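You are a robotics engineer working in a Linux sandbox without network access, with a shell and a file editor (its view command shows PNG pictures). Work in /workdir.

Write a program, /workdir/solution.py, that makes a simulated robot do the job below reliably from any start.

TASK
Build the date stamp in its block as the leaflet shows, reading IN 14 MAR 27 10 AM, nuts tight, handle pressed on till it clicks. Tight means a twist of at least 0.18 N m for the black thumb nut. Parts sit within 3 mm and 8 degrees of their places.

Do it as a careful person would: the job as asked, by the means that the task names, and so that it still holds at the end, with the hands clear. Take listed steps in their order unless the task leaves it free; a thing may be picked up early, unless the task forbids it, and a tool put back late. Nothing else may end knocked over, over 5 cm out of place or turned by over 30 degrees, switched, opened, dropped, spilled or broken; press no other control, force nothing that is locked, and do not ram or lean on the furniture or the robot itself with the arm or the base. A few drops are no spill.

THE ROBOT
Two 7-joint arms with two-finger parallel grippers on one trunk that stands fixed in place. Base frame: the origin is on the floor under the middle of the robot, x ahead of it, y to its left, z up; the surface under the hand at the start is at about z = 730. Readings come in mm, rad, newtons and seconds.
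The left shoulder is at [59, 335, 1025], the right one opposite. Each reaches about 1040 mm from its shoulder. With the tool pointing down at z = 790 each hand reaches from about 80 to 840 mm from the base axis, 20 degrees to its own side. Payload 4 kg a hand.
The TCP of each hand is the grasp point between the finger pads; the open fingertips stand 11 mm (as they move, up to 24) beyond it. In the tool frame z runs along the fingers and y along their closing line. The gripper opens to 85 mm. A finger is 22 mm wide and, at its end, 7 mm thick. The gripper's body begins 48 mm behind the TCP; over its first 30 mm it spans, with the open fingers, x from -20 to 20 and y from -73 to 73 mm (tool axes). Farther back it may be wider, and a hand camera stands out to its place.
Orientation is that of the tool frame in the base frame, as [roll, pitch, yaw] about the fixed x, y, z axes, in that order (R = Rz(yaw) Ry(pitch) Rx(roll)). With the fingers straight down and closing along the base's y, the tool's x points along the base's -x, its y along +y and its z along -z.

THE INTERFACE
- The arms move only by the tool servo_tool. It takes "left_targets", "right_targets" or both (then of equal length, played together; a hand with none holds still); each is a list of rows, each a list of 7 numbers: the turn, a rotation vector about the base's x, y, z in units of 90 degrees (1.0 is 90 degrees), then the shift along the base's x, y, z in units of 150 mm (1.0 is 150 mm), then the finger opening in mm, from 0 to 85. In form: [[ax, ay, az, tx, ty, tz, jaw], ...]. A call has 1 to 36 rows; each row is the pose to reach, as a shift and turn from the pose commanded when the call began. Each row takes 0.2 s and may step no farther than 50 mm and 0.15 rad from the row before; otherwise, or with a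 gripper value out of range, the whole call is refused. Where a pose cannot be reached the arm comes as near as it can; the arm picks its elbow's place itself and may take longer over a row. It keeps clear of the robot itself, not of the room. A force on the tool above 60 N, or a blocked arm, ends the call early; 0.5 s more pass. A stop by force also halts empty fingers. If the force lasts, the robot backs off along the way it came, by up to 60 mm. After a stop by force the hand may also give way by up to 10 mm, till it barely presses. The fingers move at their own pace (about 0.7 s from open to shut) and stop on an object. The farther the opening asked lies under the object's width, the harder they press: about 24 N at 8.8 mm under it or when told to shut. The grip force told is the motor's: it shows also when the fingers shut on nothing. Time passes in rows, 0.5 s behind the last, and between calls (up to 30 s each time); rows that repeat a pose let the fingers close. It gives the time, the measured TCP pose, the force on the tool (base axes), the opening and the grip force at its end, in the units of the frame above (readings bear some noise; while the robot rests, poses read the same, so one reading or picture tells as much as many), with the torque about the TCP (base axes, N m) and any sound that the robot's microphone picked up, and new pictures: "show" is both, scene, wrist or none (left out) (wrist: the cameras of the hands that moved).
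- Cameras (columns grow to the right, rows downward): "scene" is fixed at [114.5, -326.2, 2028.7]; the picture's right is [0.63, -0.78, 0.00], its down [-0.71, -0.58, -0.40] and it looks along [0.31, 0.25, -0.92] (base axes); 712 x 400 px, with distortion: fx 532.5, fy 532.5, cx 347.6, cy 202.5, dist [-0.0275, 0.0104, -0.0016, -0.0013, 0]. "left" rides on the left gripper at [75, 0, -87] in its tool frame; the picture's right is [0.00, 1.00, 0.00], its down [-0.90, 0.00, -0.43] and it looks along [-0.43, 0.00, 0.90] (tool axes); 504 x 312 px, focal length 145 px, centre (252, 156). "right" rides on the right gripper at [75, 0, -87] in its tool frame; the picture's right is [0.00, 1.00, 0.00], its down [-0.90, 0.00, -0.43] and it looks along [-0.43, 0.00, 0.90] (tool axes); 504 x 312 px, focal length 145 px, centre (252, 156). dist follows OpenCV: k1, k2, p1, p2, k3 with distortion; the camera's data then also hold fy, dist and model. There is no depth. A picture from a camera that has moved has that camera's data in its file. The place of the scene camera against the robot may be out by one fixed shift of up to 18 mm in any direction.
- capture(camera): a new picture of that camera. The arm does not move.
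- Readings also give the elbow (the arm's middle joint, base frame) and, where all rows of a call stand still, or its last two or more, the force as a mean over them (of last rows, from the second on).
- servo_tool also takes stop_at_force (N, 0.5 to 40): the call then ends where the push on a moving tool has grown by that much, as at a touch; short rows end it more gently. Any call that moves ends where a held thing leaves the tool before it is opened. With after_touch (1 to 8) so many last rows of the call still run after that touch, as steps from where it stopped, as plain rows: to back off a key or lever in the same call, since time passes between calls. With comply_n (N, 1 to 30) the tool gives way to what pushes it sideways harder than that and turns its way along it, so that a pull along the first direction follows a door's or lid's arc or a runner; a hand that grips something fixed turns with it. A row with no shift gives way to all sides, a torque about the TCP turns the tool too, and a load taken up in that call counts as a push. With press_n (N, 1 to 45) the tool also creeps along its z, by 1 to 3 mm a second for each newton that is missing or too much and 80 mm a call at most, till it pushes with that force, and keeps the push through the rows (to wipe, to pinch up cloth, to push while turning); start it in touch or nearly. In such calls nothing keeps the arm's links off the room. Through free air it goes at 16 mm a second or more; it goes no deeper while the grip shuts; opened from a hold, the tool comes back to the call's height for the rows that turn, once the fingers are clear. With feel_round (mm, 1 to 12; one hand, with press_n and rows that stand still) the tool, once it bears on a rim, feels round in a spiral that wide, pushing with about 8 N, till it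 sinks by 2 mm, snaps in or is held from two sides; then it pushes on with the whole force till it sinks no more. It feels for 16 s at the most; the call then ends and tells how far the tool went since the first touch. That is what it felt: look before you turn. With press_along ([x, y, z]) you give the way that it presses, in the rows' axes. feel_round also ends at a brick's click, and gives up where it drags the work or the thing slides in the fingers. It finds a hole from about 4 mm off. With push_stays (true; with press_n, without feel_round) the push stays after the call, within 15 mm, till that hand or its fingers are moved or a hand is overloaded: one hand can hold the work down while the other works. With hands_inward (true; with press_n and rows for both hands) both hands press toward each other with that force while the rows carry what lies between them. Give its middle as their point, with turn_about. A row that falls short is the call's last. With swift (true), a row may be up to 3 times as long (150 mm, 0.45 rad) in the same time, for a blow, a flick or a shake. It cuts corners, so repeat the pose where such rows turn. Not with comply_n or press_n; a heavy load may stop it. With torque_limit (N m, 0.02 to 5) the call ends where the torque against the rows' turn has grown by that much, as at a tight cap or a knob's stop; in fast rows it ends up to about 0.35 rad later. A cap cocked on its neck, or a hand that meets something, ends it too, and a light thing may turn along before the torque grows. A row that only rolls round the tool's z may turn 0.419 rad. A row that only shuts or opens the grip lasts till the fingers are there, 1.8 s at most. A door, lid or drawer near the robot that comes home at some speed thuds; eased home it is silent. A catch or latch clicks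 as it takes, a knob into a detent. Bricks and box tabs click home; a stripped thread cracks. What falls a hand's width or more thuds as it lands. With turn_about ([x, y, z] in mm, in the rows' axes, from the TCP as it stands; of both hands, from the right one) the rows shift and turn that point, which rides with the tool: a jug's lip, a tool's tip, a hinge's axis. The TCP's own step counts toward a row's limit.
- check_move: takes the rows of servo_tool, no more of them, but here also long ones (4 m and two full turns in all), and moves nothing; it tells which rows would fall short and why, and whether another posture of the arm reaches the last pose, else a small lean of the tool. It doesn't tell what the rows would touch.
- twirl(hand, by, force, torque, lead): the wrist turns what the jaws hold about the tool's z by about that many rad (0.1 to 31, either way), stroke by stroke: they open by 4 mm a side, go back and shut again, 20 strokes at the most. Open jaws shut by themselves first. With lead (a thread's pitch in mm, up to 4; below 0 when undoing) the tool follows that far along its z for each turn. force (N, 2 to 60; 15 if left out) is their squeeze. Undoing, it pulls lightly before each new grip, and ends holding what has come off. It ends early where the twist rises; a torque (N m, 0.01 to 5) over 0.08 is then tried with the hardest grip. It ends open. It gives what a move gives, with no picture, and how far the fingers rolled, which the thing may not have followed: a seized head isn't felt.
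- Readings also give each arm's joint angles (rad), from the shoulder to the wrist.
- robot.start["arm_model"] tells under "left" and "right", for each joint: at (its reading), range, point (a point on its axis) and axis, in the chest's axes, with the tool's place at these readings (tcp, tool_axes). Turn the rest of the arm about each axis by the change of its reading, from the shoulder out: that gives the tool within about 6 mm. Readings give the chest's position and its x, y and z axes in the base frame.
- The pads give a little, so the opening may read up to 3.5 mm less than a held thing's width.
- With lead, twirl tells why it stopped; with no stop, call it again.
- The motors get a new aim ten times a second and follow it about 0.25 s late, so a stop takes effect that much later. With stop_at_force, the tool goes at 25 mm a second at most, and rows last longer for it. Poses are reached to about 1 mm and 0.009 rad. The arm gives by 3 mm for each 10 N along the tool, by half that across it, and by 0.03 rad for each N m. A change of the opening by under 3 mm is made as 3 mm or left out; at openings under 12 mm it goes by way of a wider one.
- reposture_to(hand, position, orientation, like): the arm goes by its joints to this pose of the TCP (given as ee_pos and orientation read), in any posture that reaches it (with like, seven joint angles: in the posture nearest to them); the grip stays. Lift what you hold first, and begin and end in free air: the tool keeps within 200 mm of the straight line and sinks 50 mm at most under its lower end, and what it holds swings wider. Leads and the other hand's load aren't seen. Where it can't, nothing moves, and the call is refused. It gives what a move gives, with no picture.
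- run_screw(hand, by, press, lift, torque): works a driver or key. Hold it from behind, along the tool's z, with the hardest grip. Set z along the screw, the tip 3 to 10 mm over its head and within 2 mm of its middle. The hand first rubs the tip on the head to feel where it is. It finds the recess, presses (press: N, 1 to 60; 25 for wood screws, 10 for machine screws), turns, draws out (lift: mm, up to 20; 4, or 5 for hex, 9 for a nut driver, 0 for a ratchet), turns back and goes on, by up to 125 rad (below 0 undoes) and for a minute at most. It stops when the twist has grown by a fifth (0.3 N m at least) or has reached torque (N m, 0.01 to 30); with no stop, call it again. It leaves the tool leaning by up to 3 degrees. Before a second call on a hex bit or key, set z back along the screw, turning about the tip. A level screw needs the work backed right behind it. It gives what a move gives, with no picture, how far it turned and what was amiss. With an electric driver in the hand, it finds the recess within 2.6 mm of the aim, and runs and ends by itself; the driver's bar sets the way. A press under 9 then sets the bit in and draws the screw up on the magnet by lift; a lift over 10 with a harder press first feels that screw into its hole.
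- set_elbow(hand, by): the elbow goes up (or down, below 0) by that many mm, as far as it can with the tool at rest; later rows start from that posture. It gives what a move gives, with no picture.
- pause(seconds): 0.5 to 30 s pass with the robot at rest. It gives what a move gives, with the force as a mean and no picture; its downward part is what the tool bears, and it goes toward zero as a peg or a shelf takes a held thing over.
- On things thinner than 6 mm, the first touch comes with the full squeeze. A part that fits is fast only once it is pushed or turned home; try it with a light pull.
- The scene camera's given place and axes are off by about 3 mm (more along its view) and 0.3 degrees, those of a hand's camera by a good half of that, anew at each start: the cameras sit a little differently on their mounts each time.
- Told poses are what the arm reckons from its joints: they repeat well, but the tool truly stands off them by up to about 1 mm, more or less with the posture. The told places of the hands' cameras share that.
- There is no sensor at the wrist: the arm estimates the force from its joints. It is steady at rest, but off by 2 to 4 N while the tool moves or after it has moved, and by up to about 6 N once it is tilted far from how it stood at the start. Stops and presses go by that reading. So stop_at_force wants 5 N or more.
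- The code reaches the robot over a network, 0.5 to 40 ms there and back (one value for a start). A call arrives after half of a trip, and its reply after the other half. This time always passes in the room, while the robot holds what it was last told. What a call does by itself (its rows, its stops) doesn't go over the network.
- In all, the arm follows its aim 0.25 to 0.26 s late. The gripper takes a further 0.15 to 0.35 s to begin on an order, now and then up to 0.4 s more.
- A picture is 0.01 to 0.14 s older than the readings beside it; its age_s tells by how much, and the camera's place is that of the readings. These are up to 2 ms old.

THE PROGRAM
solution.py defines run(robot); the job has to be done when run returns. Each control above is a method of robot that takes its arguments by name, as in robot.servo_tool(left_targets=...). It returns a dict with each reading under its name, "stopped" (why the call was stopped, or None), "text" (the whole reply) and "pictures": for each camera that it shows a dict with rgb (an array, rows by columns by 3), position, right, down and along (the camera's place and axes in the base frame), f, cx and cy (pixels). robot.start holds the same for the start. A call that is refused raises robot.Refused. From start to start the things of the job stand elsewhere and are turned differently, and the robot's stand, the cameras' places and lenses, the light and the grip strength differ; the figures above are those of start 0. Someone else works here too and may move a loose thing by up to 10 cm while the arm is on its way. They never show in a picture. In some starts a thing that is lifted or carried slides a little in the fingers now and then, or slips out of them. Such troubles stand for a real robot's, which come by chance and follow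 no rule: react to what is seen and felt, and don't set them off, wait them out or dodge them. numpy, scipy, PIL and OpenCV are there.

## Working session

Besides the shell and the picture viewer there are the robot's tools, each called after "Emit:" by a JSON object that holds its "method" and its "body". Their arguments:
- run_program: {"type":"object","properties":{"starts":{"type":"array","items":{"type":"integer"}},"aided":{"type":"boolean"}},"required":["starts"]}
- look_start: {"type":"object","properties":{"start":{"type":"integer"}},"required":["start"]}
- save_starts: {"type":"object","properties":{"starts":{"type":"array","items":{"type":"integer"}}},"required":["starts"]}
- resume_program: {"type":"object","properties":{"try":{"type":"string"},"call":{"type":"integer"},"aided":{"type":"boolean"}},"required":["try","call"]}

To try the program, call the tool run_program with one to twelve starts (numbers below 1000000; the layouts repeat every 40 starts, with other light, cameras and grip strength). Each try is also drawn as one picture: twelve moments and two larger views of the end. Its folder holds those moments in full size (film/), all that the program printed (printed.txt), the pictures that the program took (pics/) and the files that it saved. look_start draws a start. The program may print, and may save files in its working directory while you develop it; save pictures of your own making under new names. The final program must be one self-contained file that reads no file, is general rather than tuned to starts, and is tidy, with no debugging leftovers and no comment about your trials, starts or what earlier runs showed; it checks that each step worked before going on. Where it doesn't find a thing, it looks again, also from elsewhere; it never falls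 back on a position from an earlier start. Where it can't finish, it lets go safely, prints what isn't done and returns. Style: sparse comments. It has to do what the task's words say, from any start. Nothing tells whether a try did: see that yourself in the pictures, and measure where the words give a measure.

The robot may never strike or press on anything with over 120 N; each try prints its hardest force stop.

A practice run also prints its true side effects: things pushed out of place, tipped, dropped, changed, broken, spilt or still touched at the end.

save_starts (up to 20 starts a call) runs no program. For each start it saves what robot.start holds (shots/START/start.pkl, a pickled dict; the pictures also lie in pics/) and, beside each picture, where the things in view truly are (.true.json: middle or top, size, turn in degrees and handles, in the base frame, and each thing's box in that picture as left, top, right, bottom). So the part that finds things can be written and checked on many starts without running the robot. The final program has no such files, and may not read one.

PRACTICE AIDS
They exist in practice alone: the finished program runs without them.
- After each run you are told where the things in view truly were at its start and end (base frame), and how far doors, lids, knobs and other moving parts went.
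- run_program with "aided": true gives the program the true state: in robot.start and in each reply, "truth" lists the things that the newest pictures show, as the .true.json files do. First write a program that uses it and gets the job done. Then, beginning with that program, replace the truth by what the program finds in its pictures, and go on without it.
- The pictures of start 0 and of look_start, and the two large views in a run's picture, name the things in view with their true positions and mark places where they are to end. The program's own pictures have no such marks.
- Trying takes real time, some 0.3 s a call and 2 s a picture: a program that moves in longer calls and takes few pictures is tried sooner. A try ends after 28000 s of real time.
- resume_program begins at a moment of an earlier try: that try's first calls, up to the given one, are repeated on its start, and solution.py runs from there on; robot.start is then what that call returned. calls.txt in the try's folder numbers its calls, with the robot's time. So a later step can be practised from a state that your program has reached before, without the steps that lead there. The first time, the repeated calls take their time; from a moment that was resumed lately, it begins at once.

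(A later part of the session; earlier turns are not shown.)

View /workdir/runs/022_start0/film.png

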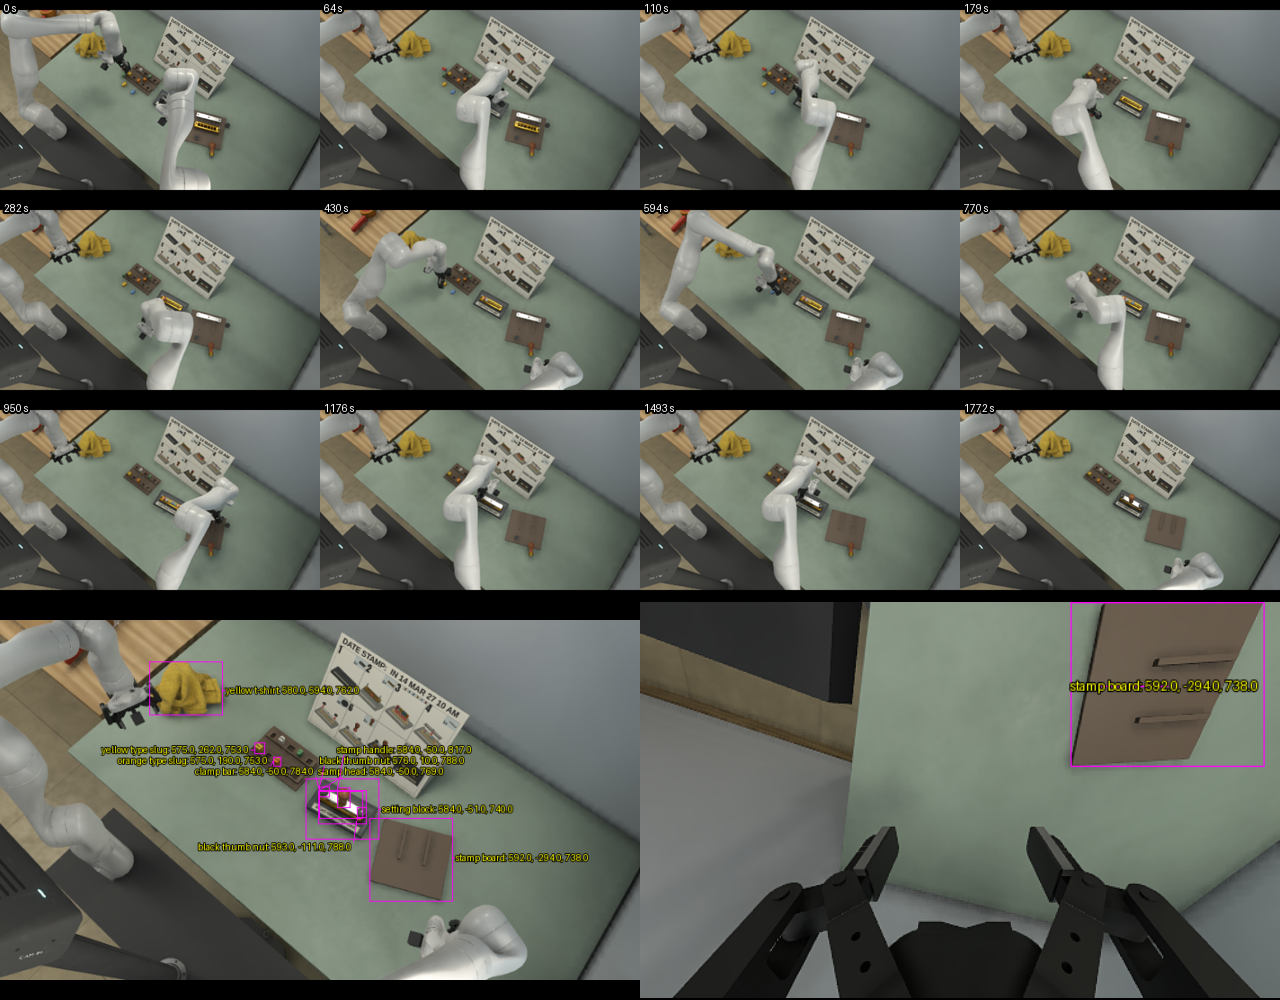

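```bash
cd /workdir; ls; wc -l src/*.py; ls tries 2>/dev/null | tail -20
```

```text
S.py
base0.py
base1.py
base2.py
build.sh
cl.py
collect.py
data.py
dev.py
dv.py
ed.py
ev.py
geo.py
js.py
n.sh
pics
resume.py
rp.py
runs
sheet.py
shots
show.py
solution.py
src
start0
stats.py
t1.py
t_cal.py
t_close.py
t_ev.py
t_find.py
t_ik.py
t_leaf.py
t_text.py
t_text2.py
t_text3.py
tr.sh
truth.py
v
  100 src/a_math.py
  159 src/b_shapes.py
  158 src/c_view.py
  268 src/d_find.py
  208 src/e_arm.py
  172 src/f_plan.py
  287 src/g_hands.py
  230 src/h_job.py
 1582 total
```

```bash
cd /workdir; cat src/a_math.py src/b_shapes.py
```

```text
"""Builds the date stamp: head, six slugs, clamp bar, two nuts, handle. Units: mm, degrees, N."""
import contextlib
import copy
import functools
import itertools
from dataclasses import dataclass, replace

import cv2
import numpy as np
from scipy.spatial.transform import Rotation

TABLE = 730.0
AXES = X, Y, Z = np.eye(3)


class Failed(Exception):
    """A step that did not work out."""


class Moved(Failed):
    """The block is no longer where it was."""


class Slipped(Failed):
    """The held thing has left the fingers."""


class GiveUp(Exception):
    """The job cannot be finished."""


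def unit(v):
    return v / max(np.linalg.norm(v), 1e-9)


def spin(axis, degrees):
    x, y, z = axis
    k = np.array([[0, -z, y], [z, 0, -x], [-y, x, 0]])
    a = np.radians(degrees)
    return np.eye(3) + np.sin(a) * k + (1 - np.cos(a)) * k @ k


def turned(rotvec):
    return cv2.Rodrigues(np.asarray(rotvec, float))[0]


def rotvec(R):
    return Rotation.from_matrix(R).as_rotvec()


def angle(a, b):
    return np.degrees(np.arccos(np.clip(unit(a) @ unit(b), -1, 1)))


def heading(v):
    return np.degrees(np.arctan2(v[1], v[0]))


def flat(v):
    return np.array([v[0], v[1], 0.0])


def aligning(a, b):
    """The smallest turn that brings direction a onto b."""
    axis = np.cross(a, b)
    return spin(unit(axis) if np.linalg.norm(axis) > 1e-6 else X, angle(a, b))


class Pose:
    def __init__(self, p=(0, 0, 0), R=np.eye(3)):
        self.p, self.R = np.array(p, float), np.array(R, float)

    def __matmul__(self, other):
        return Pose(self.p + self.R @ other.p, self.R @ other.R)

    def __call__(self, points):
        return np.asarray(points, float) @ self.R.T + self.p

    def inv(self):
        return Pose(-self.R.T @ self.p, self.R.T)

    def shifted(self, d):
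        return Pose(self.p + d, self.R)

    def at_height(self, z):
        return Pose([self.p[0], self.p[1], z], self.R)

    def upright(self):
        """This tool pose with the fingers swung straight down."""
        return Pose(self.p, aligning(self.R[:, 2], -Z) @ self.R)

    def nudged(self, step):
        """Shifted by step[:3] and turned about its own origin by step[3:], in base axes."""
        return Pose(self.p + step[:3], turned(step[3:6]) @ self.R)


def tool_down(yaw, lean=0.0):
    """Fingers down, the camera behind them as seen along yaw; a positive lean lowers the camera."""
    return spin(Z, yaw) @ spin(Y, -lean) @ np.diag([-1.0, 1.0, -1.0])



# ---------------------------------------------------------------- models of the things

class Shape:
    """Edge samples for fitting, boxes for hiding and surface points for keeping clear."""

    def __init__(self, name, colour=None, spacing=2.5):
        self.name, self.colour, self.spacing, self.slug = name, colour, spacing, name.endswith("slug")
        self.edges, self.boxes, self.skin = np.zeros((0, 13)), [], np.zeros((0, 3))

    def edge(self, a, b, face, other, sharp=True, trim=1.0):
        a, b = np.array(a, float), np.array(b, float)
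        length = np.linalg.norm(b - a)
        count = max(1, round((length - 2 * trim) / self.spacing))
        along = trim + (np.arange(count) + 0.5) / count * (length - 2 * trim)
        rows = [np.r_[a + unit(b - a) * s, unit(b - a), face, other, sharp] for s in along]
        self.edges = np.vstack([self.edges, rows])
        return self

    def box(self, low, high, outlined=True):
        low, high = np.array(low, float), np.array(high, float)
        self.boxes.append((low, high))
        self.skin = np.vstack([self.skin, box_skin(low, high, 2.0)])
        for k in range(3 if outlined else 0):
            i, j = (k + 1) % 3, (k + 2) % 3
            for si, sj in itertools.product((-1, 1), repeat=2):
                a = np.where((si * AXES[i] + sj * AXES[j]) > 0, high, low)
                self.edge(a, np.where(AXES[k] > 0, high, a), si * AXES[i], sj * AXES[j])
        return self

    def outline(self, corners):
        """A line on a top or bottom face, such as the rim of a hole."""
        face = Z * np.sign(corners[0][2])
        for a, b in zip(corners, np.roll(corners, -1, axis=0)):
            self.edge(a, b, face, face, trim=1.0 if np.linalg.norm(np.subtract(a, b)) > 8 else 0.0)
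        return self

    def window(self, x0, x1, y0, y1, z):
        return self.outline([(x0, y0, z), (x1, y0, z), (x1, y1, z), (x0, y1, z)])

    def hole(self, x, radius, z):
        return self.outline([(x + radius * np.cos(a), radius * np.sin(a), z) for a in np.arange(8) * np.pi / 4])

    def lathe(self, profile, x=0.0, sides=24):
        """A round body from its (radius, z) profile, bottom to top."""
        profile = np.array(profile, float)
        slopes = [(0, -1)] + [unit(np.array([dz, -dr])) for dr, dz in np.diff(profile, axis=0)] + [(0, 1)]
        for k in range(sides):
            here, mid, before, after = (spin(Z, (k + d) * 360 / sides) @ X for d in (0, 0.5, -0.5, 1))
            for i, (r, z) in enumerate(profile):
                below, above = (n[0] * mid + n[1] * Z for n in slopes[i:i + 2])
                self.edge(x * X + r * here + z * Z, x * X + r * after + z * Z, below, above, below @ above < 0.5, 0)
                if i + 1 < len(profile):
                    (r1, z1), n = profile[i + 1], slopes[i + 1]
                    self.edge(x * X + r * here + z * Z, x * X + r1 * here + z1 * Z,
                              above, n[0] * before + n[1] * Z, False, 0)
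        heights = np.linspace(profile[0, 1], profile[-1, 1], int(np.ptp(profile[:, 1]) / 2) + 1)
        for z in heights:
            r = np.interp(z, profile[:, 1], profile[:, 0])
            for radius in np.arange(r, 0, -2.0) if z in heights[[0, -1]] else [r]:
                a = np.linspace(0, 2 * np.pi, int(3 * radius) + 4)
                ring = np.c_[x + radius * np.cos(a), radius * np.sin(a), np.full(len(a), z)]
                self.skin = np.vstack([self.skin, ring])
        r = 0.8 * profile[:, 0].min()
        self.boxes.append((np.array([x - r, -r, profile[0, 1]]), np.array([x + r, r, profile[-1, 1]])))
        return self


def box_skin(low, high, step):
    ticks = [np.linspace(a, b, int(np.ceil((b - a) / step)) + 1) for a, b in zip(low, high)]
    faces = [np.meshgrid(*[t[[0, -1]] if i == k else t for i, t in enumerate(ticks)]) for k in range(3)]
    return np.vstack([np.stack(face, -1).reshape(-1, 3) for face in faces])


@dataclass(eq=False)
class Thing:
    shape: Shape
    pose: Pose
    score: float = 0.0
    level: bool = False
    favour: float = 0.0

    @property
    def upright(self):
        return self.level and self.pose.R[2, 2] > 0.99


@dataclass
class Slot:
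    colour: str
    text: str
    other_text: str
    width: float
    x: float


SLOTS = [Slot("red", "IN", "", 12, -44.9), Slot("white", "14", "15", 14, -28.7),
         Slot("yellow", "MAR", "MAY", 20, -8.6), Slot("blue", "27", "", 14, 11.6),
         Slot("green", "10", "11", 12, 27.7), Slot("orange", "AM", "PM", 14, 43.9)]
STUDS = (-61.5, 61.5)

# Origins lie in the middle of the main body; z is up in the finished stamp, -y is the label side.
SLUGS = {s.colour: Shape(f"{s.colour} slug", s.colour, 2.0)
         .box((-s.width / 2, -8, -12), (s.width / 2, 8, 15))
         .box((1.5 - s.width / 2, -6.5, -15), (s.width / 2 - 1.5, 6.5, -12), False) for s in SLOTS}
BLOCK = (Shape("block", "slate", 5).box((-92, -52, -10), (92, 52, 10))
         .window(-71, 71, -18, 18, 10).window(-76, 76, -47.5, -29, 10))
HEAD = Shape("head", "brass", 3).box((-70, -17, -8), (70, 17, 8))
BAR = Shape("clamp bar", "steel", 3).box((-70, -12, -4), (70, 12, 4)).box((-3, -3, 4), (3, 3, 16), False)
for slot in SLOTS:
    HEAD.window(slot.x - slot.width / 2 - 0.55, slot.x + slot.width / 2 + 0.55, -8.6, 8.6, 8)
for stud in STUDS:
    HEAD.box((stud - 3, -3, 8), (stud + 3, 3, 42), False)
    BAR.hole(stud, 3.3, 4)
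NUT = Shape("nut", "black").lathe([(13, -6), (13, 6)]).hole(0, 3.2, 6).hole(0, 3.2, -6)
HANDLE = Shape("handle", "wood", 4).lathe(
    [(12.5, -34), (12.5, -18), (10.5, -12), (9.5, -2), (12, 6), (16.5, 14), (17, 24), (14, 31), (8, 35)])
CASE = (Shape("type case", "brown", 8).box((-100, -65, -4), (100, 65, 4))
        .box((-88, 18, 4), (88, 46, 15), False).box((-88, -46, 4), (88, -18, 15), False))
TRAY = (Shape("board", "brown", 8).box((-100, -95, -4), (100, 95, 4))
        .box((31, -15, 4), (39, 85, 12)).box((-39, -15, 4), (-31, 85, 12)))
LEAFLET = Shape("leaflet").box((-240, 0, 0), (240, 4, 310), False)
LEAFLET.boxes[0][1][1] = 120

LENS = Pose([75, 0, -87.8], [[0, -0.9026, -0.4305], [1, 0, 0], [0, -0.4305, 0.9026]])
FINGER_LINES = [((8.2, 44.5, 10.3), (8.2, 48, 10.3)), ((6, 42.6, 10.2), (-8, 42.6, 10.2)),
                ((-10.8, 42.6, 7), (-10.8, 42.6, -23)), ((7.1, 55.7, -1), (7.1, 55.7, -18))]
FINGERS = Shape("open fingers", spacing=1.0)
for ends, side in itertools.product(FINGER_LINES, (1, -1)):
    a, b = np.array(ends) * [1, side, 1] - LENS.p
    FINGERS.edge(a, b, -unit(a), -unit(a), trim=0)


def fingertip(opening):
    """How far the fingertips stand beyond the TCP."""
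    return np.sqrt(57.15 ** 2 - ((opening - 12.5) / 2) ** 2) - 33.05


def hand_boxes(shut, opened):
    """The space that the hand takes between two openings; the two pads come first."""
    tip, back, inner, outer = fingertip(shut), fingertip(opened), shut / 2, opened / 2
    finger = [((-11, inner, back - 37), (11, outer + 7, tip)),
              ((-11, outer, back - 37), (11, outer + 11, back - 12)),
              ((-14, inner + 2, back - 60), (14, outer + 20, back - 30)),
              ((-20, 0.75 * inner, -80), (20, max(outer + 31, 62), back - 52))]
    boxes = []
    for (x0, y0, z0), (x1, y1, z1) in finger:
        boxes += [((x0, y0, z0), (x1, y1, z1)), ((x0, -y1, z0), (x1, -y0, z1))]
    return [(np.array(low, float), np.array(high, float)) for low, high in boxes]


@functools.cache
def hand_skin(shut, opened):
    """Surface points of the pads, and of the rest of the hand with camera and wrist."""
    boxes = hand_boxes(shut, opened)
    bulk = [((-38, -40, -160), (38, 40, -78)), ((30, -23, -125), (96, 23, -78)), ((-48, -48, -300), (48, 48, -160))]
    return (np.vstack([box_skin(*box, 4.0) for box in boxes[:4]]),
            np.vstack([box_skin(*box, 9.0) for box in boxes[4:] + bulk]))
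```

```bash
cd /workdir; cat src/c_view.py src/d_find.py
```

```text
# ---------------------------------------------------------------- pictures

# Ranges of log(red / green), log(blue / green) and log brightness, all against the table's colour.
COLOURS = {
    "table": (-0.06, 0.045, -0.07, 0.05, -0.9, 0.4), "slate": (-0.01, 0.10, 0.06, 0.20, -1.1, 0.1),
    "brown": (0.14, 0.34, -0.15, 0.05, -1.3, 0.0), "black": (-0.03, 0.15, 0.0, 0.22, -3.5, -0.4),
    "steel": (0.02, 0.17, 0.0, 0.18, -0.65, 1.5), "brass": (0.12, 1.1, -5, -0.42, -2.2, 1.5),
    "wood": (0.38, 0.8, -0.55, -0.13, -1.0, 0.7), "red": (0.5, 2.0, -0.22, 0.25, -1.0, 1.0),
    "white": (0.06, 0.17, -0.03, 0.09, -1.2, 1.5), "yellow": (0.12, 0.39, -3, -0.42, -1.2, 1.2),
    "blue": (-0.8, -0.07, 0.2, 1.0, -1.2, 1.2), "green": (-1.0, -0.14, -0.7, -0.1, -1.5, 0.8),
    "orange": (0.41, 1.0, -3, -0.42, -1.1, 1.2), "rubber": (0.45, 1.1, -0.4, 0.3, -3.5, -0.4)}


def sample(image, uv):
    grid = uv.reshape(-1, 2).astype(np.float32)
    grid = np.pad(grid, ((0, 1024 - len(grid) % 1024), (0, 0))).reshape(-1, 1024, 2)
    values = cv2.remap(image, grid, None, cv2.INTER_LINEAR, borderMode=cv2.BORDER_REPLICATE)
    return values.reshape(-1, *image.shape[2:])[:uv.size // 2].reshape(uv.shape[:-1] + image.shape[2:])


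def behind(boxes, eye, points):
    """Which of the points the boxes hide from the eye."""
    low, high = (np.array(corners)[:, None] for corners in zip(*boxes))
    ray = points - eye + 1e-9
    t0, t1 = (low + 0.3 - eye) / ray, (high - 0.3 - eye) / ray
    enter, leave = np.minimum(t0, t1).max(2), np.maximum(t0, t1).min(2)
    return ((enter < leave) & (enter < 0.995) & (leave > 0)).any(0)


class View:
    def __init__(self, picture, tool, lens, opening, table_tint=None):
        self.rgb = picture["rgb"].astype(np.float32)
        self.f, self.centre = picture["f"], np.array([picture["cx"], picture["cy"]]) - 0.5
        self.tool, self.camera, self.opening = tool, tool @ lens, opening
        logs = np.log(cv2.GaussianBlur(self.rgb, (0, 0), 0.6) + 1)
        tones = np.dstack([logs[..., 0] - logs[..., 1], logs[..., 2] - logs[..., 1], logs.max(2)])
        seen = tones[:175:2, 60:-60:2].reshape(-1, 3)
        seen = seen[seen[:, 2] > 3.5]
        if table_tint is None:
            counts, a, b = np.histogram2d(seen[:, 0], seen[:, 1], 25, [(-0.35, 0.15), (-0.35, 0.15)])
            i, j = np.unravel_index(cv2.GaussianBlur(counts, (0, 0), 0.8).argmax(), counts.shape)
            table_tint = np.array([a[i], b[j]]) + 0.01
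        near = np.abs(seen[:, :2] - table_tint).max(1) < 0.045
        bare = seen[near] if near.sum() > 150 else np.c_[np.tile(table_tint, (len(seen), 1)), seen[:, 2] + 0.3]
        self.table_tint = np.median(bare[:, :2], axis=0)
        self.tones = tones - np.r_[self.table_tint, np.percentile(bare[:, 2], 70)].astype(np.float32)
        self.masks = {}
        self.clear = np.ones(self.rgb.shape[:2], np.float32)
        self.clear[[0, 1, -2, -1]] = self.clear[:, [0, 1, -2, -1]] = self.clear[246:] = 0
        for low, high in hand_boxes(opening - 2, opening + 2):
            corners = self.project(tool(list(itertools.product(*zip(low - X, high + X)))))
            cv2.fillConvexPoly(self.clear, cv2.convexHull(corners.round().astype(np.int32)), 0)

    def mask(self, colour):
        if colour not in self.masks:
            low, high = np.reshape(COLOURS[colour], (3, 2)).T
            inside = ((self.tones > low) & (self.tones < high)).all(2).astype(np.float32)
            if colour == "wood":
                inside = np.maximum(inside, self.mask("brass"))
            if colour in SLUGS:
                inside = cv2.medianBlur(inside, 3)
                inside = cv2.morphologyEx(inside, cv2.MORPH_CLOSE, cv2.getStructuringElement(cv2.MORPH_ELLIPSE, (7, 7)))
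            self.masks[colour] = inside
        return self.masks[colour]

    def project(self, points):
        local = (points - self.camera.p) @ self.camera.R
        return self.centre + self.f * local[..., :2] / np.maximum(local[..., 2:], 5)

    def sees(self, points, things=(), held=False):
        uv = self.project(points)
        if held:
            inverse = self.tool.inv()
            seen = ~behind(hand_boxes(self.opening, self.opening), inverse(self.camera.p), inverse(points))
            seen &= (np.abs(uv - self.centre) < self.centre - 4).all(1) & (uv[:, 1] < 246)
        else:
            seen = sample(self.clear, uv) > 0.99
        for thing in things:
            inverse = thing.pose.inv()
            seen &= ~behind(thing.shape.boxes, inverse(self.camera.p), inverse(points))
        return seen

    def edges(self, thing, reach, others=(), held=False):
        """For the model's visible edges: pixels to the edge found, strength, Jacobian, colour fit."""
        shape, pose = thing.shape, thing.pose
        eye = pose.inv()(self.camera.p) - shape.edges[:, :3]
        eye /= np.linalg.norm(eye, axis=1, keepdims=True)
        facing = np.c_[(shape.edges[:, 6:9] * eye).sum(1), (shape.edges[:, 9:12] * eye).sum(1)]
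        rim = (facing[:, 0] > 0) != (facing[:, 1] > 0)
        keep = np.flatnonzero(rim | ((facing.min(1) > 0.25) & (shape.edges[:, 12] > 0)))
        if shape is not FINGERS:
            keep = keep[self.sees(pose(shape.edges[keep, :3]), [thing, *others], held)]
        rows, rim = shape.edges[keep], rim[keep]
        points = pose(rows[:, :3])
        uv = self.project(points)
        along = self.project(points + 0.5 * rows[:, 3:6] @ pose.R.T) - uv
        scale = np.linalg.norm(along, axis=1) + 1e-9
        along /= scale[:, None]
        normal = along[:, ::-1] * [1, -1]
        outward = self.project(points + 0.5 * (rows[:, 6:9] + rows[:, 9:12]) @ pose.R.T) - uv
        normal *= np.where((outward * normal).sum(1) < 0, -1, 1)[:, None]

        steps = np.arange(-reach - 1.25, reach + 1.3, 0.5)
        line = uv[:, None] + steps[:, None] * normal[:, None]
        profile = sum(sample(self.rgb, line + k * along[:, None]) for k in (-1, 0, 1)) / 3
        contrast = np.linalg.norm(profile[:, 3:] - profile[:, :-3], axis=2)
        line, steps = line[:, 3:] - 0.75 * normal[:, None], steps[3:] - 0.75
        merit = contrast / (profile[:, 1:-2].mean(2) + 40) * np.exp(-(steps / (reach + 0.5)) ** 2)
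        fit = np.zeros(len(rows))
        if shape.colour:
            inner, outer = (sample(self.mask(shape.colour), line + k * normal[:, None]) for k in (-1.5, 1.5))
            merit *= np.where(rim[:, None], 0.25 + inner * (1 - outer), 1)
            fit = (inner - outer)[:, len(steps) // 2]
        peaks = (contrast[:, 1:-1] >= contrast[:, :-2]) & (contrast[:, 1:-1] >= contrast[:, 2:])
        best, index = (merit[:, 1:-1] * peaks).argmax(1) + 1, np.arange(len(rows))
        before, at, after = (contrast[index, best + k] for k in (-1, 0, 1))
        offset = steps[best] + 0.25 * np.clip((after - before) / (2 * at - before - after + 1e-6), -1, 1)
        strength = np.clip(at / (profile[index, best + 1].mean(1) + 40) / 0.2, 0, 1) * peaks[index, best - 1]

        local = (points - self.camera.p) @ self.camera.R
        pull = np.c_[normal, -(normal * local[:, :2]).sum(1) / local[:, 2]] * self.f / local[:, 2:]
        pull = pull @ self.camera.R.T
        jacobian = np.c_[pull, np.cross(points - pose.p, pull)]
        return offset, strength * np.minimum(1, 2 * scale * shape.spacing), jacobian, fit[rim]


FREE, ON_TABLE = (20, 20, 20, 30, 30, 30), (20, 20, 0.001, 0.001, 0.001, 30)


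def fit_edges(shape, pose, views, leeway=FREE, reaches=(4, 3, 2, 2, 1.5, 1.5), others=(), held=False, axes=AXES):
    """Moves a model onto its edges in the views; leeway is in mm and degrees, along the axes."""
    thing, moved = Thing(shape, pose), np.zeros(6)
    spread = np.kron(np.eye(2), axes) * np.r_[leeway[:3], np.radians(leeway[3:])]
    for reach in reaches:
        found = [view.edges(thing, reach, others, held) for view in views]
        offset, strength, jacobian, colour_fit = (np.concatenate(column) for column in zip(*found))
        if len(offset) < 12:
            return Thing(shape, thing.pose)
        jacobian, step = jacobian @ spread, np.zeros(6)
        for width in (reach, reach / 2, reach / 3):
            weight = strength / (1 + ((offset - jacobian @ step) / width) ** 2) ** 2
            step = np.linalg.solve(jacobian.T * weight @ jacobian + np.eye(6), jacobian.T * weight @ offset - moved)
        moved += step
        thing.pose = thing.pose.nudged(spread @ step)
    support = np.mean(strength * np.exp(-((offset - jacobian @ step) / 0.7) ** 2))
    thing.score = (support + colour_fit.mean()) / 2 if shape.colour and len(colour_fit) else support
    return thing


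def calibrated_lens(views):
    """The camera's true seat on the hand, from where the open fingers show."""
    views = [copy.copy(view) for view in views]
    for view in views:
        view.camera = LENS
    fingers = fit_edges(FINGERS, Pose(LENS.p), views, (2, 2, 2, 0.2, 0.2, 0.2), (5, 4, 3, 2, 1.5, 1.5))
    return Pose(LENS.p) @ fingers.pose.inv() @ LENS


# ---------------------------------------------------------------- finding things

LYING = [spin(Y, 90), spin(Y, 90) @ spin(Z, 90)]


def evidence(views, colour, low, high, heights, step):
    """A grid, and for each of its points the share of the views that show the colour there."""
    grid = np.stack(np.meshgrid(np.arange(low[0], high[0], step), np.arange(low[1], high[1], step),
                                heights, indexing="ij"), -1).astype(np.float32)
    votes, seen = np.zeros((2, *grid.shape[:3]), np.float32)
    for view in views:
        columns = np.linalg.norm(grid[:, :, 0, :2] - view.camera.p[:2], axis=2) < 1.3 * (view.camera.p[2] - TABLE)
        found = sample(np.dstack([view.clear, view.clear * view.mask(colour)]), view.project(grid[columns]))
        seen[columns] += found[..., 0]
        votes[columns] += found[..., 1]
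    return grid, votes / np.maximum(seen, 1.6)


def footprint_match(plan, size, yaw, step):
    """How well a turned rectangle, full inside and empty around, fits at each cell of a plan."""
    half = np.array(size) / 2
    n = int((np.linalg.norm(half) + 8) / step) + 1
    cells = np.stack(np.meshgrid(*[np.arange(-n, n + 1) * step] * 2, indexing="ij"), -1)
    out = (np.abs(cells @ spin(Z, yaw)[:2, :2]) - half).max(2)
    inside, ring = np.clip(0.5 - out / step, 0, 1), (out > 3) & (out < 9)
    kernel = inside / inside.sum() - 0.7 * ring / ring.sum()
    return cv2.filter2D(plan, -1, kernel.astype(np.float32), borderType=cv2.BORDER_CONSTANT)


def rests(shape):
    """Ways of resting on a level surface: the turn, the footprint and the origin's height."""
    low, high = shape.boxes[0]
    if shape is HANDLE:
        return [(LYING[0], (66, 28), 15), (AXES, (31, 31), 34)]
    if shape is NUT:
        return [(AXES, (23, 23), 6)]
    if shape.slug:
        return [(AXES, (high - low)[:2], 15)] + [(R, (27, abs(R @ (high - low))[1]), abs(R @ high)[2]) for R in LYING]
    return [(AXES, (high - low)[:2], high[2])]


def guesses(shape, views, low, high, count, tall):
    """For the likeliest places of a shape: poses at rest on a surface, and free poses."""
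    ways, big = rests(shape), shape in (CASE, TRAY, BLOCK)
    step = 4.0 if big else 2.5 if shape in (HEAD, BAR, HANDLE) or high[1] - low[1] > 400 else 1.5
    heights = np.array([TABLE + 2 * ways[0][2]]) if big else TABLE + np.arange(4, 72 if tall else 60 if shape is HANDLE else 38, 3.0)
    grid, share = evidence(views, shape.colour, low, high, heights, step)
    solid = share if big else np.clip((share - 0.4) / 0.5, 0, 1)
    tries = [(way, yaw) for way in ways
             for yaw in np.arange(0, 180, 5 if max(way[1]) > 100 else 15 if way[1][0] != way[1][1] else 180)]
    matches = np.array([footprint_match(solid.max(2), way[1], yaw, step) for way, yaw in tries])
    best = matches.max(0)
    for _ in range(count):
        i, j = np.unravel_index(best.argmax(), best.shape)
        if best[i, j] < 0.2:
            return
        centre, level, free = grid[i, j, 0].astype(float), [], []
        distance = np.linalg.norm(grid[:, :, 0] - centre, axis=2)
        best[distance < max(20, min(ways[0][1]))] = 0
        for way in ways:
            R, size, lift = way
            yaw = max((matches[k, i, j], yaw) for k, (tried, yaw) in enumerate(tries) if tried is way)[1]
            if big:
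                level += [Pose(centre, spin(Z, yaw + 90 * k)).at_height(TABLE + lift) for k in range(4) if shape is TRAY or k % 2 == 0]
                continue
            local = (grid - centre) @ spin(Z, yaw)
            within = (np.abs(local[..., :2]) < np.array(size) / 2).all(3)
            slope, z = np.polyfit(local[within, 0], grid[within, 2], 1, w=solid[within] + 1e-6)
            pitch = np.degrees(np.arctan(slope)) if size[0] > 60 else 0
            turns = (0, 180) if shape in (HEAD, HANDLE) else (0,)
            free += [Pose(centre, spin(Z, yaw) @ spin(Y, -pitch) @ spin(Z, turn) @ R).at_height(z) for turn in turns]
            for surface in (TABLE, TABLE + 8) if size[0] < 60 else ():
                weight = solid[..., np.abs(heights - surface - 1.4 * lift).argmin()] * (distance < 26) + 1e-6 * within[..., 0]
                spot = np.average(grid[:, :, 0].reshape(-1, 3), 0, weight.ravel())
                turns = (0, 45, 90, 135) if R is AXES and size[0] != size[1] else (0,)
                level += [Pose(spot, spin(Z, yaw + turn) @ R).at_height(surface + lift) for turn in turns]
        yield level, free


def leaning(shape, pose):
    """Other starting poses for a thing that may lean on something."""
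    def about(axis, angles):
        return [Pose(pose.p, spin(axis, a) @ pose.R) for a in angles]

    if shape is NUT:
        return [p for a in range(0, 360, 60) for p in about(spin(Z, a) @ X, (30, 65))]
    if shape.slug:
        return [p for axis in pose.R.T if abs(axis[2]) < 0.7 for p in about(axis, (-55, -25, 25, 55))]
    along = pose.R[:, 2 if shape is HANDLE else 0]
    return about(along, (-20, 20)) + about(unit(np.cross(along, Z) + 1e-6), (-12, 12)) + [
        pose.shifted(d) for d in (8 * along, -8 * along, 6 * Z, -6 * Z)]


def tone_at(thing, views, points, image):
    """The mean of a picture-derived image over those points of a thing that can be seen."""
    world = thing.pose(points)
    values = np.concatenate([sample(image(view), view.project(world))[view.sees(world, [thing])] for view in views])
    return values.mean() if len(values) else 0.0


def flipped(thing):
    turn = Pose(3 * Z, spin(X, 180)) if thing.shape.slug else Pose(R=spin(X if thing.shape is NUT else Z, 180))
    return replace(thing, pose=thing.pose @ turn)


def patchiness(slug, view):
    """How far a picture is from showing each face of a slug in one tone, and its foot in that of rubber."""
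    middle = slug.pose([0, 0, 1.5])
    reach = int(26 * view.f / np.linalg.norm(middle - view.camera.p))
    uv = view.project(middle) + np.mgrid[-reach:reach:0.7, -reach:reach:0.7].reshape(2, -1).T
    uv = uv[sample(view.clear, uv) > 0.99]
    camera = slug.pose.inv() @ view.camera
    rays = np.c_[(uv - view.centre) / view.f, np.ones(len(uv))] @ camera.R.T + 1e-9
    body, foot = slug.shape.boxes
    faces, nearest = np.full(len(uv), -1), np.full(len(uv), np.inf)
    for k, (low, high) in enumerate([(body[0] - [2, 2, 6], body[1] + [2, 2, 6]), body, foot]):
        t0, t1 = (low - camera.p) / rays, (high - camera.p) / rays
        enter = np.minimum(t0, t1)
        hit = enter.max(1) < np.minimum(nearest, np.maximum(t0, t1).min(1))
        faces[hit] = 3 * k + enter[hit].argmax(1) if k else 0
        nearest[hit] = enter[hit].max(1) if k else np.inf
    tones, total = sample(view.tones, uv), 0.0
    for face in set(faces) - {-1}:
        tone = np.median(tones[faces == face], axis=0)
        if face >= 6:
            tone = np.clip(tone, *np.reshape(COLOURS["rubber"], (3, 2)).T)
        total += np.minimum(np.linalg.norm(tones[faces == face] - tone, axis=1), 0.6).sum()
    return total / max(1, (faces >= 0).sum())


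def marks(thing, views):
    """Higher where the thing's one-sided features show as this pose has them."""
    def light(view):
        return view.tones[..., 2]

    if thing.shape is BLOCK:
        return tone_at(thing, views, box_skin((-70, -46, 10), (70, -31, 10), 5), light)
    if thing.shape is HEAD:
        walls = [((a.x + a.width / 2 + b.x - b.width / 2) / 2, y, 8) for a, b in zip(SLOTS, SLOTS[1:]) for y in range(-6, 7)]
        return tone_at(thing, views, np.array(walls), light)
    if thing.shape.slug:
        return merit(thing) - 8 * np.mean([patchiness(thing, view) for view in views])
    return thing.pose.R[2, 2] if thing.shape is NUT else 0.0


def refine(shape, pose, views, level, others=(), reaches=(5, 4, 3, 2, 1.5)):
    thing = fit_edges(shape, pose, views, ON_TABLE if level else FREE, reaches, others)
    thing.level = level
    return thing


def levelled(thing):
    """The nearest pose in which the thing would rest flat on something, or None."""
    axes = [0, 1, 2] if thing.shape.slug else [2]
    up = max((s * thing.pose.R[:, k] for k in axes for s in (1, -1)), key=lambda axis: axis[2])
    if angle(up, Z) > 14:
        return None
    pose = Pose(thing.pose.p, aligning(up, Z) @ thing.pose.R)
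    gaps = np.array([0, 8, 14, 16, 20]) + TABLE - pose(thing.shape.skin)[:, 2].min()
    return pose.shifted(gaps[np.abs(gaps).argmin()] * Z) if np.abs(gaps).min() < 3.5 else None


def merit(thing):
    sunk = TABLE - thing.pose(thing.shape.skin)[:, 2].min()
    return thing.score + 0.05 * thing.level - 0.03 * max(0, sunk - 1.5)


def find(shape, views, low, high, count=1, others=(), tall=False):
    """The things of a shape that the views show between two corners of the table, best first."""
    things = []
    for level, free in guesses(shape, views, low, high, count + 1 + (shape.colour in ("white", "steel")), tall):
        spot = (level + free)[0].p
        near = sorted(views, key=lambda v: np.linalg.norm(v.camera.p - spot) + 500 * (not v.sees(spot[None]).any()))[:4]
        fits = [refine(shape, pose, near, True, others) for pose in level]
        if free:
            free += [thing.pose for thing in sorted(fits, key=merit)[-2:]]
            fits += [refine(shape, pose, near, False, others) for pose in free]
            best = max(fits, key=merit)
            if 0.3 < merit(best) and (best.score < 0.7 or not best.level):
                fits += [refine(shape, pose, near, False, others) for pose in leaning(shape, best.pose)]
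        best = max(fits, key=merit)
        ways = []
        for way in (best, flipped(best)):
            fits = [refine(shape, way.pose, near, not free, others, (3, 2, 1.5, 1.5))]
            if free and levelled(fits[0]):
                fits.append(refine(shape, levelled(fits[0]), near, True, others, (3, 2, 1.5, 1.5)))
            ways.append(max(fits, key=merit))
        things.append(max(ways, key=lambda thing: marks(thing, near)))
    kept = []
    for thing in sorted(things, key=merit, reverse=True):
        if thing.pose.p[2] < TABLE + 100 and all(np.linalg.norm(thing.pose.p - other.pose.p) > 12 for other in kept):
            kept.append(thing)
    return kept


# Strokes as x y pairs, in tenths of the letter height.
GLYPHS = {"0": "3 0 1 1 0 5 1 9 3 10 5 9 6 5 5 1 3 0", "1": "0 8 3 10 3 0|0 0 6.5 0",
          "2": "0 8 1 10 5 10 6 7 0 1 0 0 6 0", "4": "5 0 5 10 0 3 7 3", "5": "6 10 1 10 0 5 3 6 6 5 6 1 3 0 0 1",
          "7": "0 10 6 10 3 4 2 0", "A": "0 0 5 10 10 0|2 3 8 3", "I": "0 0 0 10|1 0 1 10",
          "M": "1 0 1 10 5.5 1 10 10 10 0", "N": "1 0 1 10 8 0 8 10", "P": "1 0 1 10 7 10 8 7 7 4 1 4",
          "R": "1 0 1 10 7 10 8 7 6 5 1 5|5 5 9 0", "Y": "0 10 4 4 8 10|4 4 4 0"}


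def lettering(text, width, fill):
    """The text as it stands on a slug of this width, at 5 pixels a millimetre."""
    strokes, x = [], 0.0
    for letter in text:
        lines = [np.array(line.split(), float).reshape(-1, 2) for line in GLYPHS[letter].split("|")]
        strokes += [line + [x, 0] for line in lines]
        x += np.vstack(lines)[:, 0].max() + 2.4
    scale = 5 * min(0.6, fill * width / (x - 2.4))
    image = np.zeros((46, int(5 * width) - 12), np.float32)
    for line in strokes:
        pixels = (line - [(x - 2.4) / 2, 5]) * [scale, -scale] + (np.array(image.shape[::-1]) - 1) / 2
        cv2.polylines(image, [(pixels * 16).astype(np.int32)], False, 1, 3, shift=4)
    return cv2.GaussianBlur(image, (0, 0), 3)


def legibility(thing, views, text):
    """How well the text shows on a slug's top and front, if the slug stands as posed."""
    width = 2 * thing.shape.boxes[0][1][0]
    patterns = [lettering(text, width, fill) * (1 if thing.shape.colour == "red" else -1) for fill in (0.66, 0.71)]
    rows, columns = np.array(patterns[0].shape) + 8
    a, b = np.meshgrid((np.arange(columns) - (columns - 1) / 2) / 5, ((rows - 1) / 2 - np.arange(rows)) / 5)
    score = 0.0
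    for face, normal, weight in ((np.dstack([a, b, 0 * a + 15]), Z, 1), (np.dstack([a, 0 * a - 8, b + 9]), -Y, 0.5)):
        points, matches = thing.pose(face), []
        for view in views:
            squarely = angle(view.camera.p - points.mean((0, 1)), thing.pose.R @ normal) < 68
            if squarely and view.sees(points[::9, ::9].reshape(-1, 3)).all():
                patch = np.log(sample(view.rgb[..., 1], view.project(points)) + 10)
                match = max(cv2.matchTemplate(patch, pattern, cv2.TM_CCOEFF_NORMED).max() for pattern in patterns)
                matches.append(match * min(1, patch.std() / 0.04))
        score += weight * (np.mean(sorted(matches)[-2:]) if matches else 0.4)
    return score


def read_slug(thing, views, slot):
    """The slug turned so that its text is upright, how sure that is, and how much it favours the wanted text."""
    ways = [thing, replace(thing, pose=thing.pose @ Pose(R=spin(Z, 180)))]
    scores = np.array([[legibility(way, views, text) for way in ways] for text in (slot.text, slot.other_text or slot.text)])
    k = scores.max(0).argmax()
    return ways[k], np.ptp(scores.max(0)), scores[0, k] - scores[1, k]


def find_leaflet(views):
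    """The leaflet as a slab that leans back from its lower edge."""
    grid, share = evidence(views, "white", (680, -750), (1000, 600), [TABLE + 2], 4.0)
    paper = cv2.morphologyEx((share[..., 0] > 0.55).astype(np.uint8), cv2.MORPH_CLOSE, np.ones((5, 5)))
    paper = cv2.morphologyEx(paper, cv2.MORPH_OPEN, np.ones((9, 5)))
    columns = np.flatnonzero(paper.sum(0) > 7)
    if len(columns) < 30:
        return []
    front = grid[paper[:, columns].argmax(0), columns, 0].astype(float)
    lines = [(a, unit(b - a)) for a, b in zip(front, front[25:])]
    near = max((np.abs(np.cross(front - a, along)[:, 2]) < 5 for a, along in lines), key=np.sum)
    slope = np.polyfit(front[near, 1], front[near, 0], 1)[0]
    middle = (front[near][0] + front[near][-1]) / 2
    pose = Pose(middle, spin(Z, heading([-slope, -1])) @ spin(X, -32)).at_height(TABLE)
    return [Thing(LEAFLET, pose, 1.0)]


def overlaps(thing, other):
    low, high = other.shape.boxes[0]
    local = (other.pose.inv() @ thing.pose)(thing.shape.skin)
    return ((local > low + 1) & (local < high - 1)).all(1).mean() > 0.08
```

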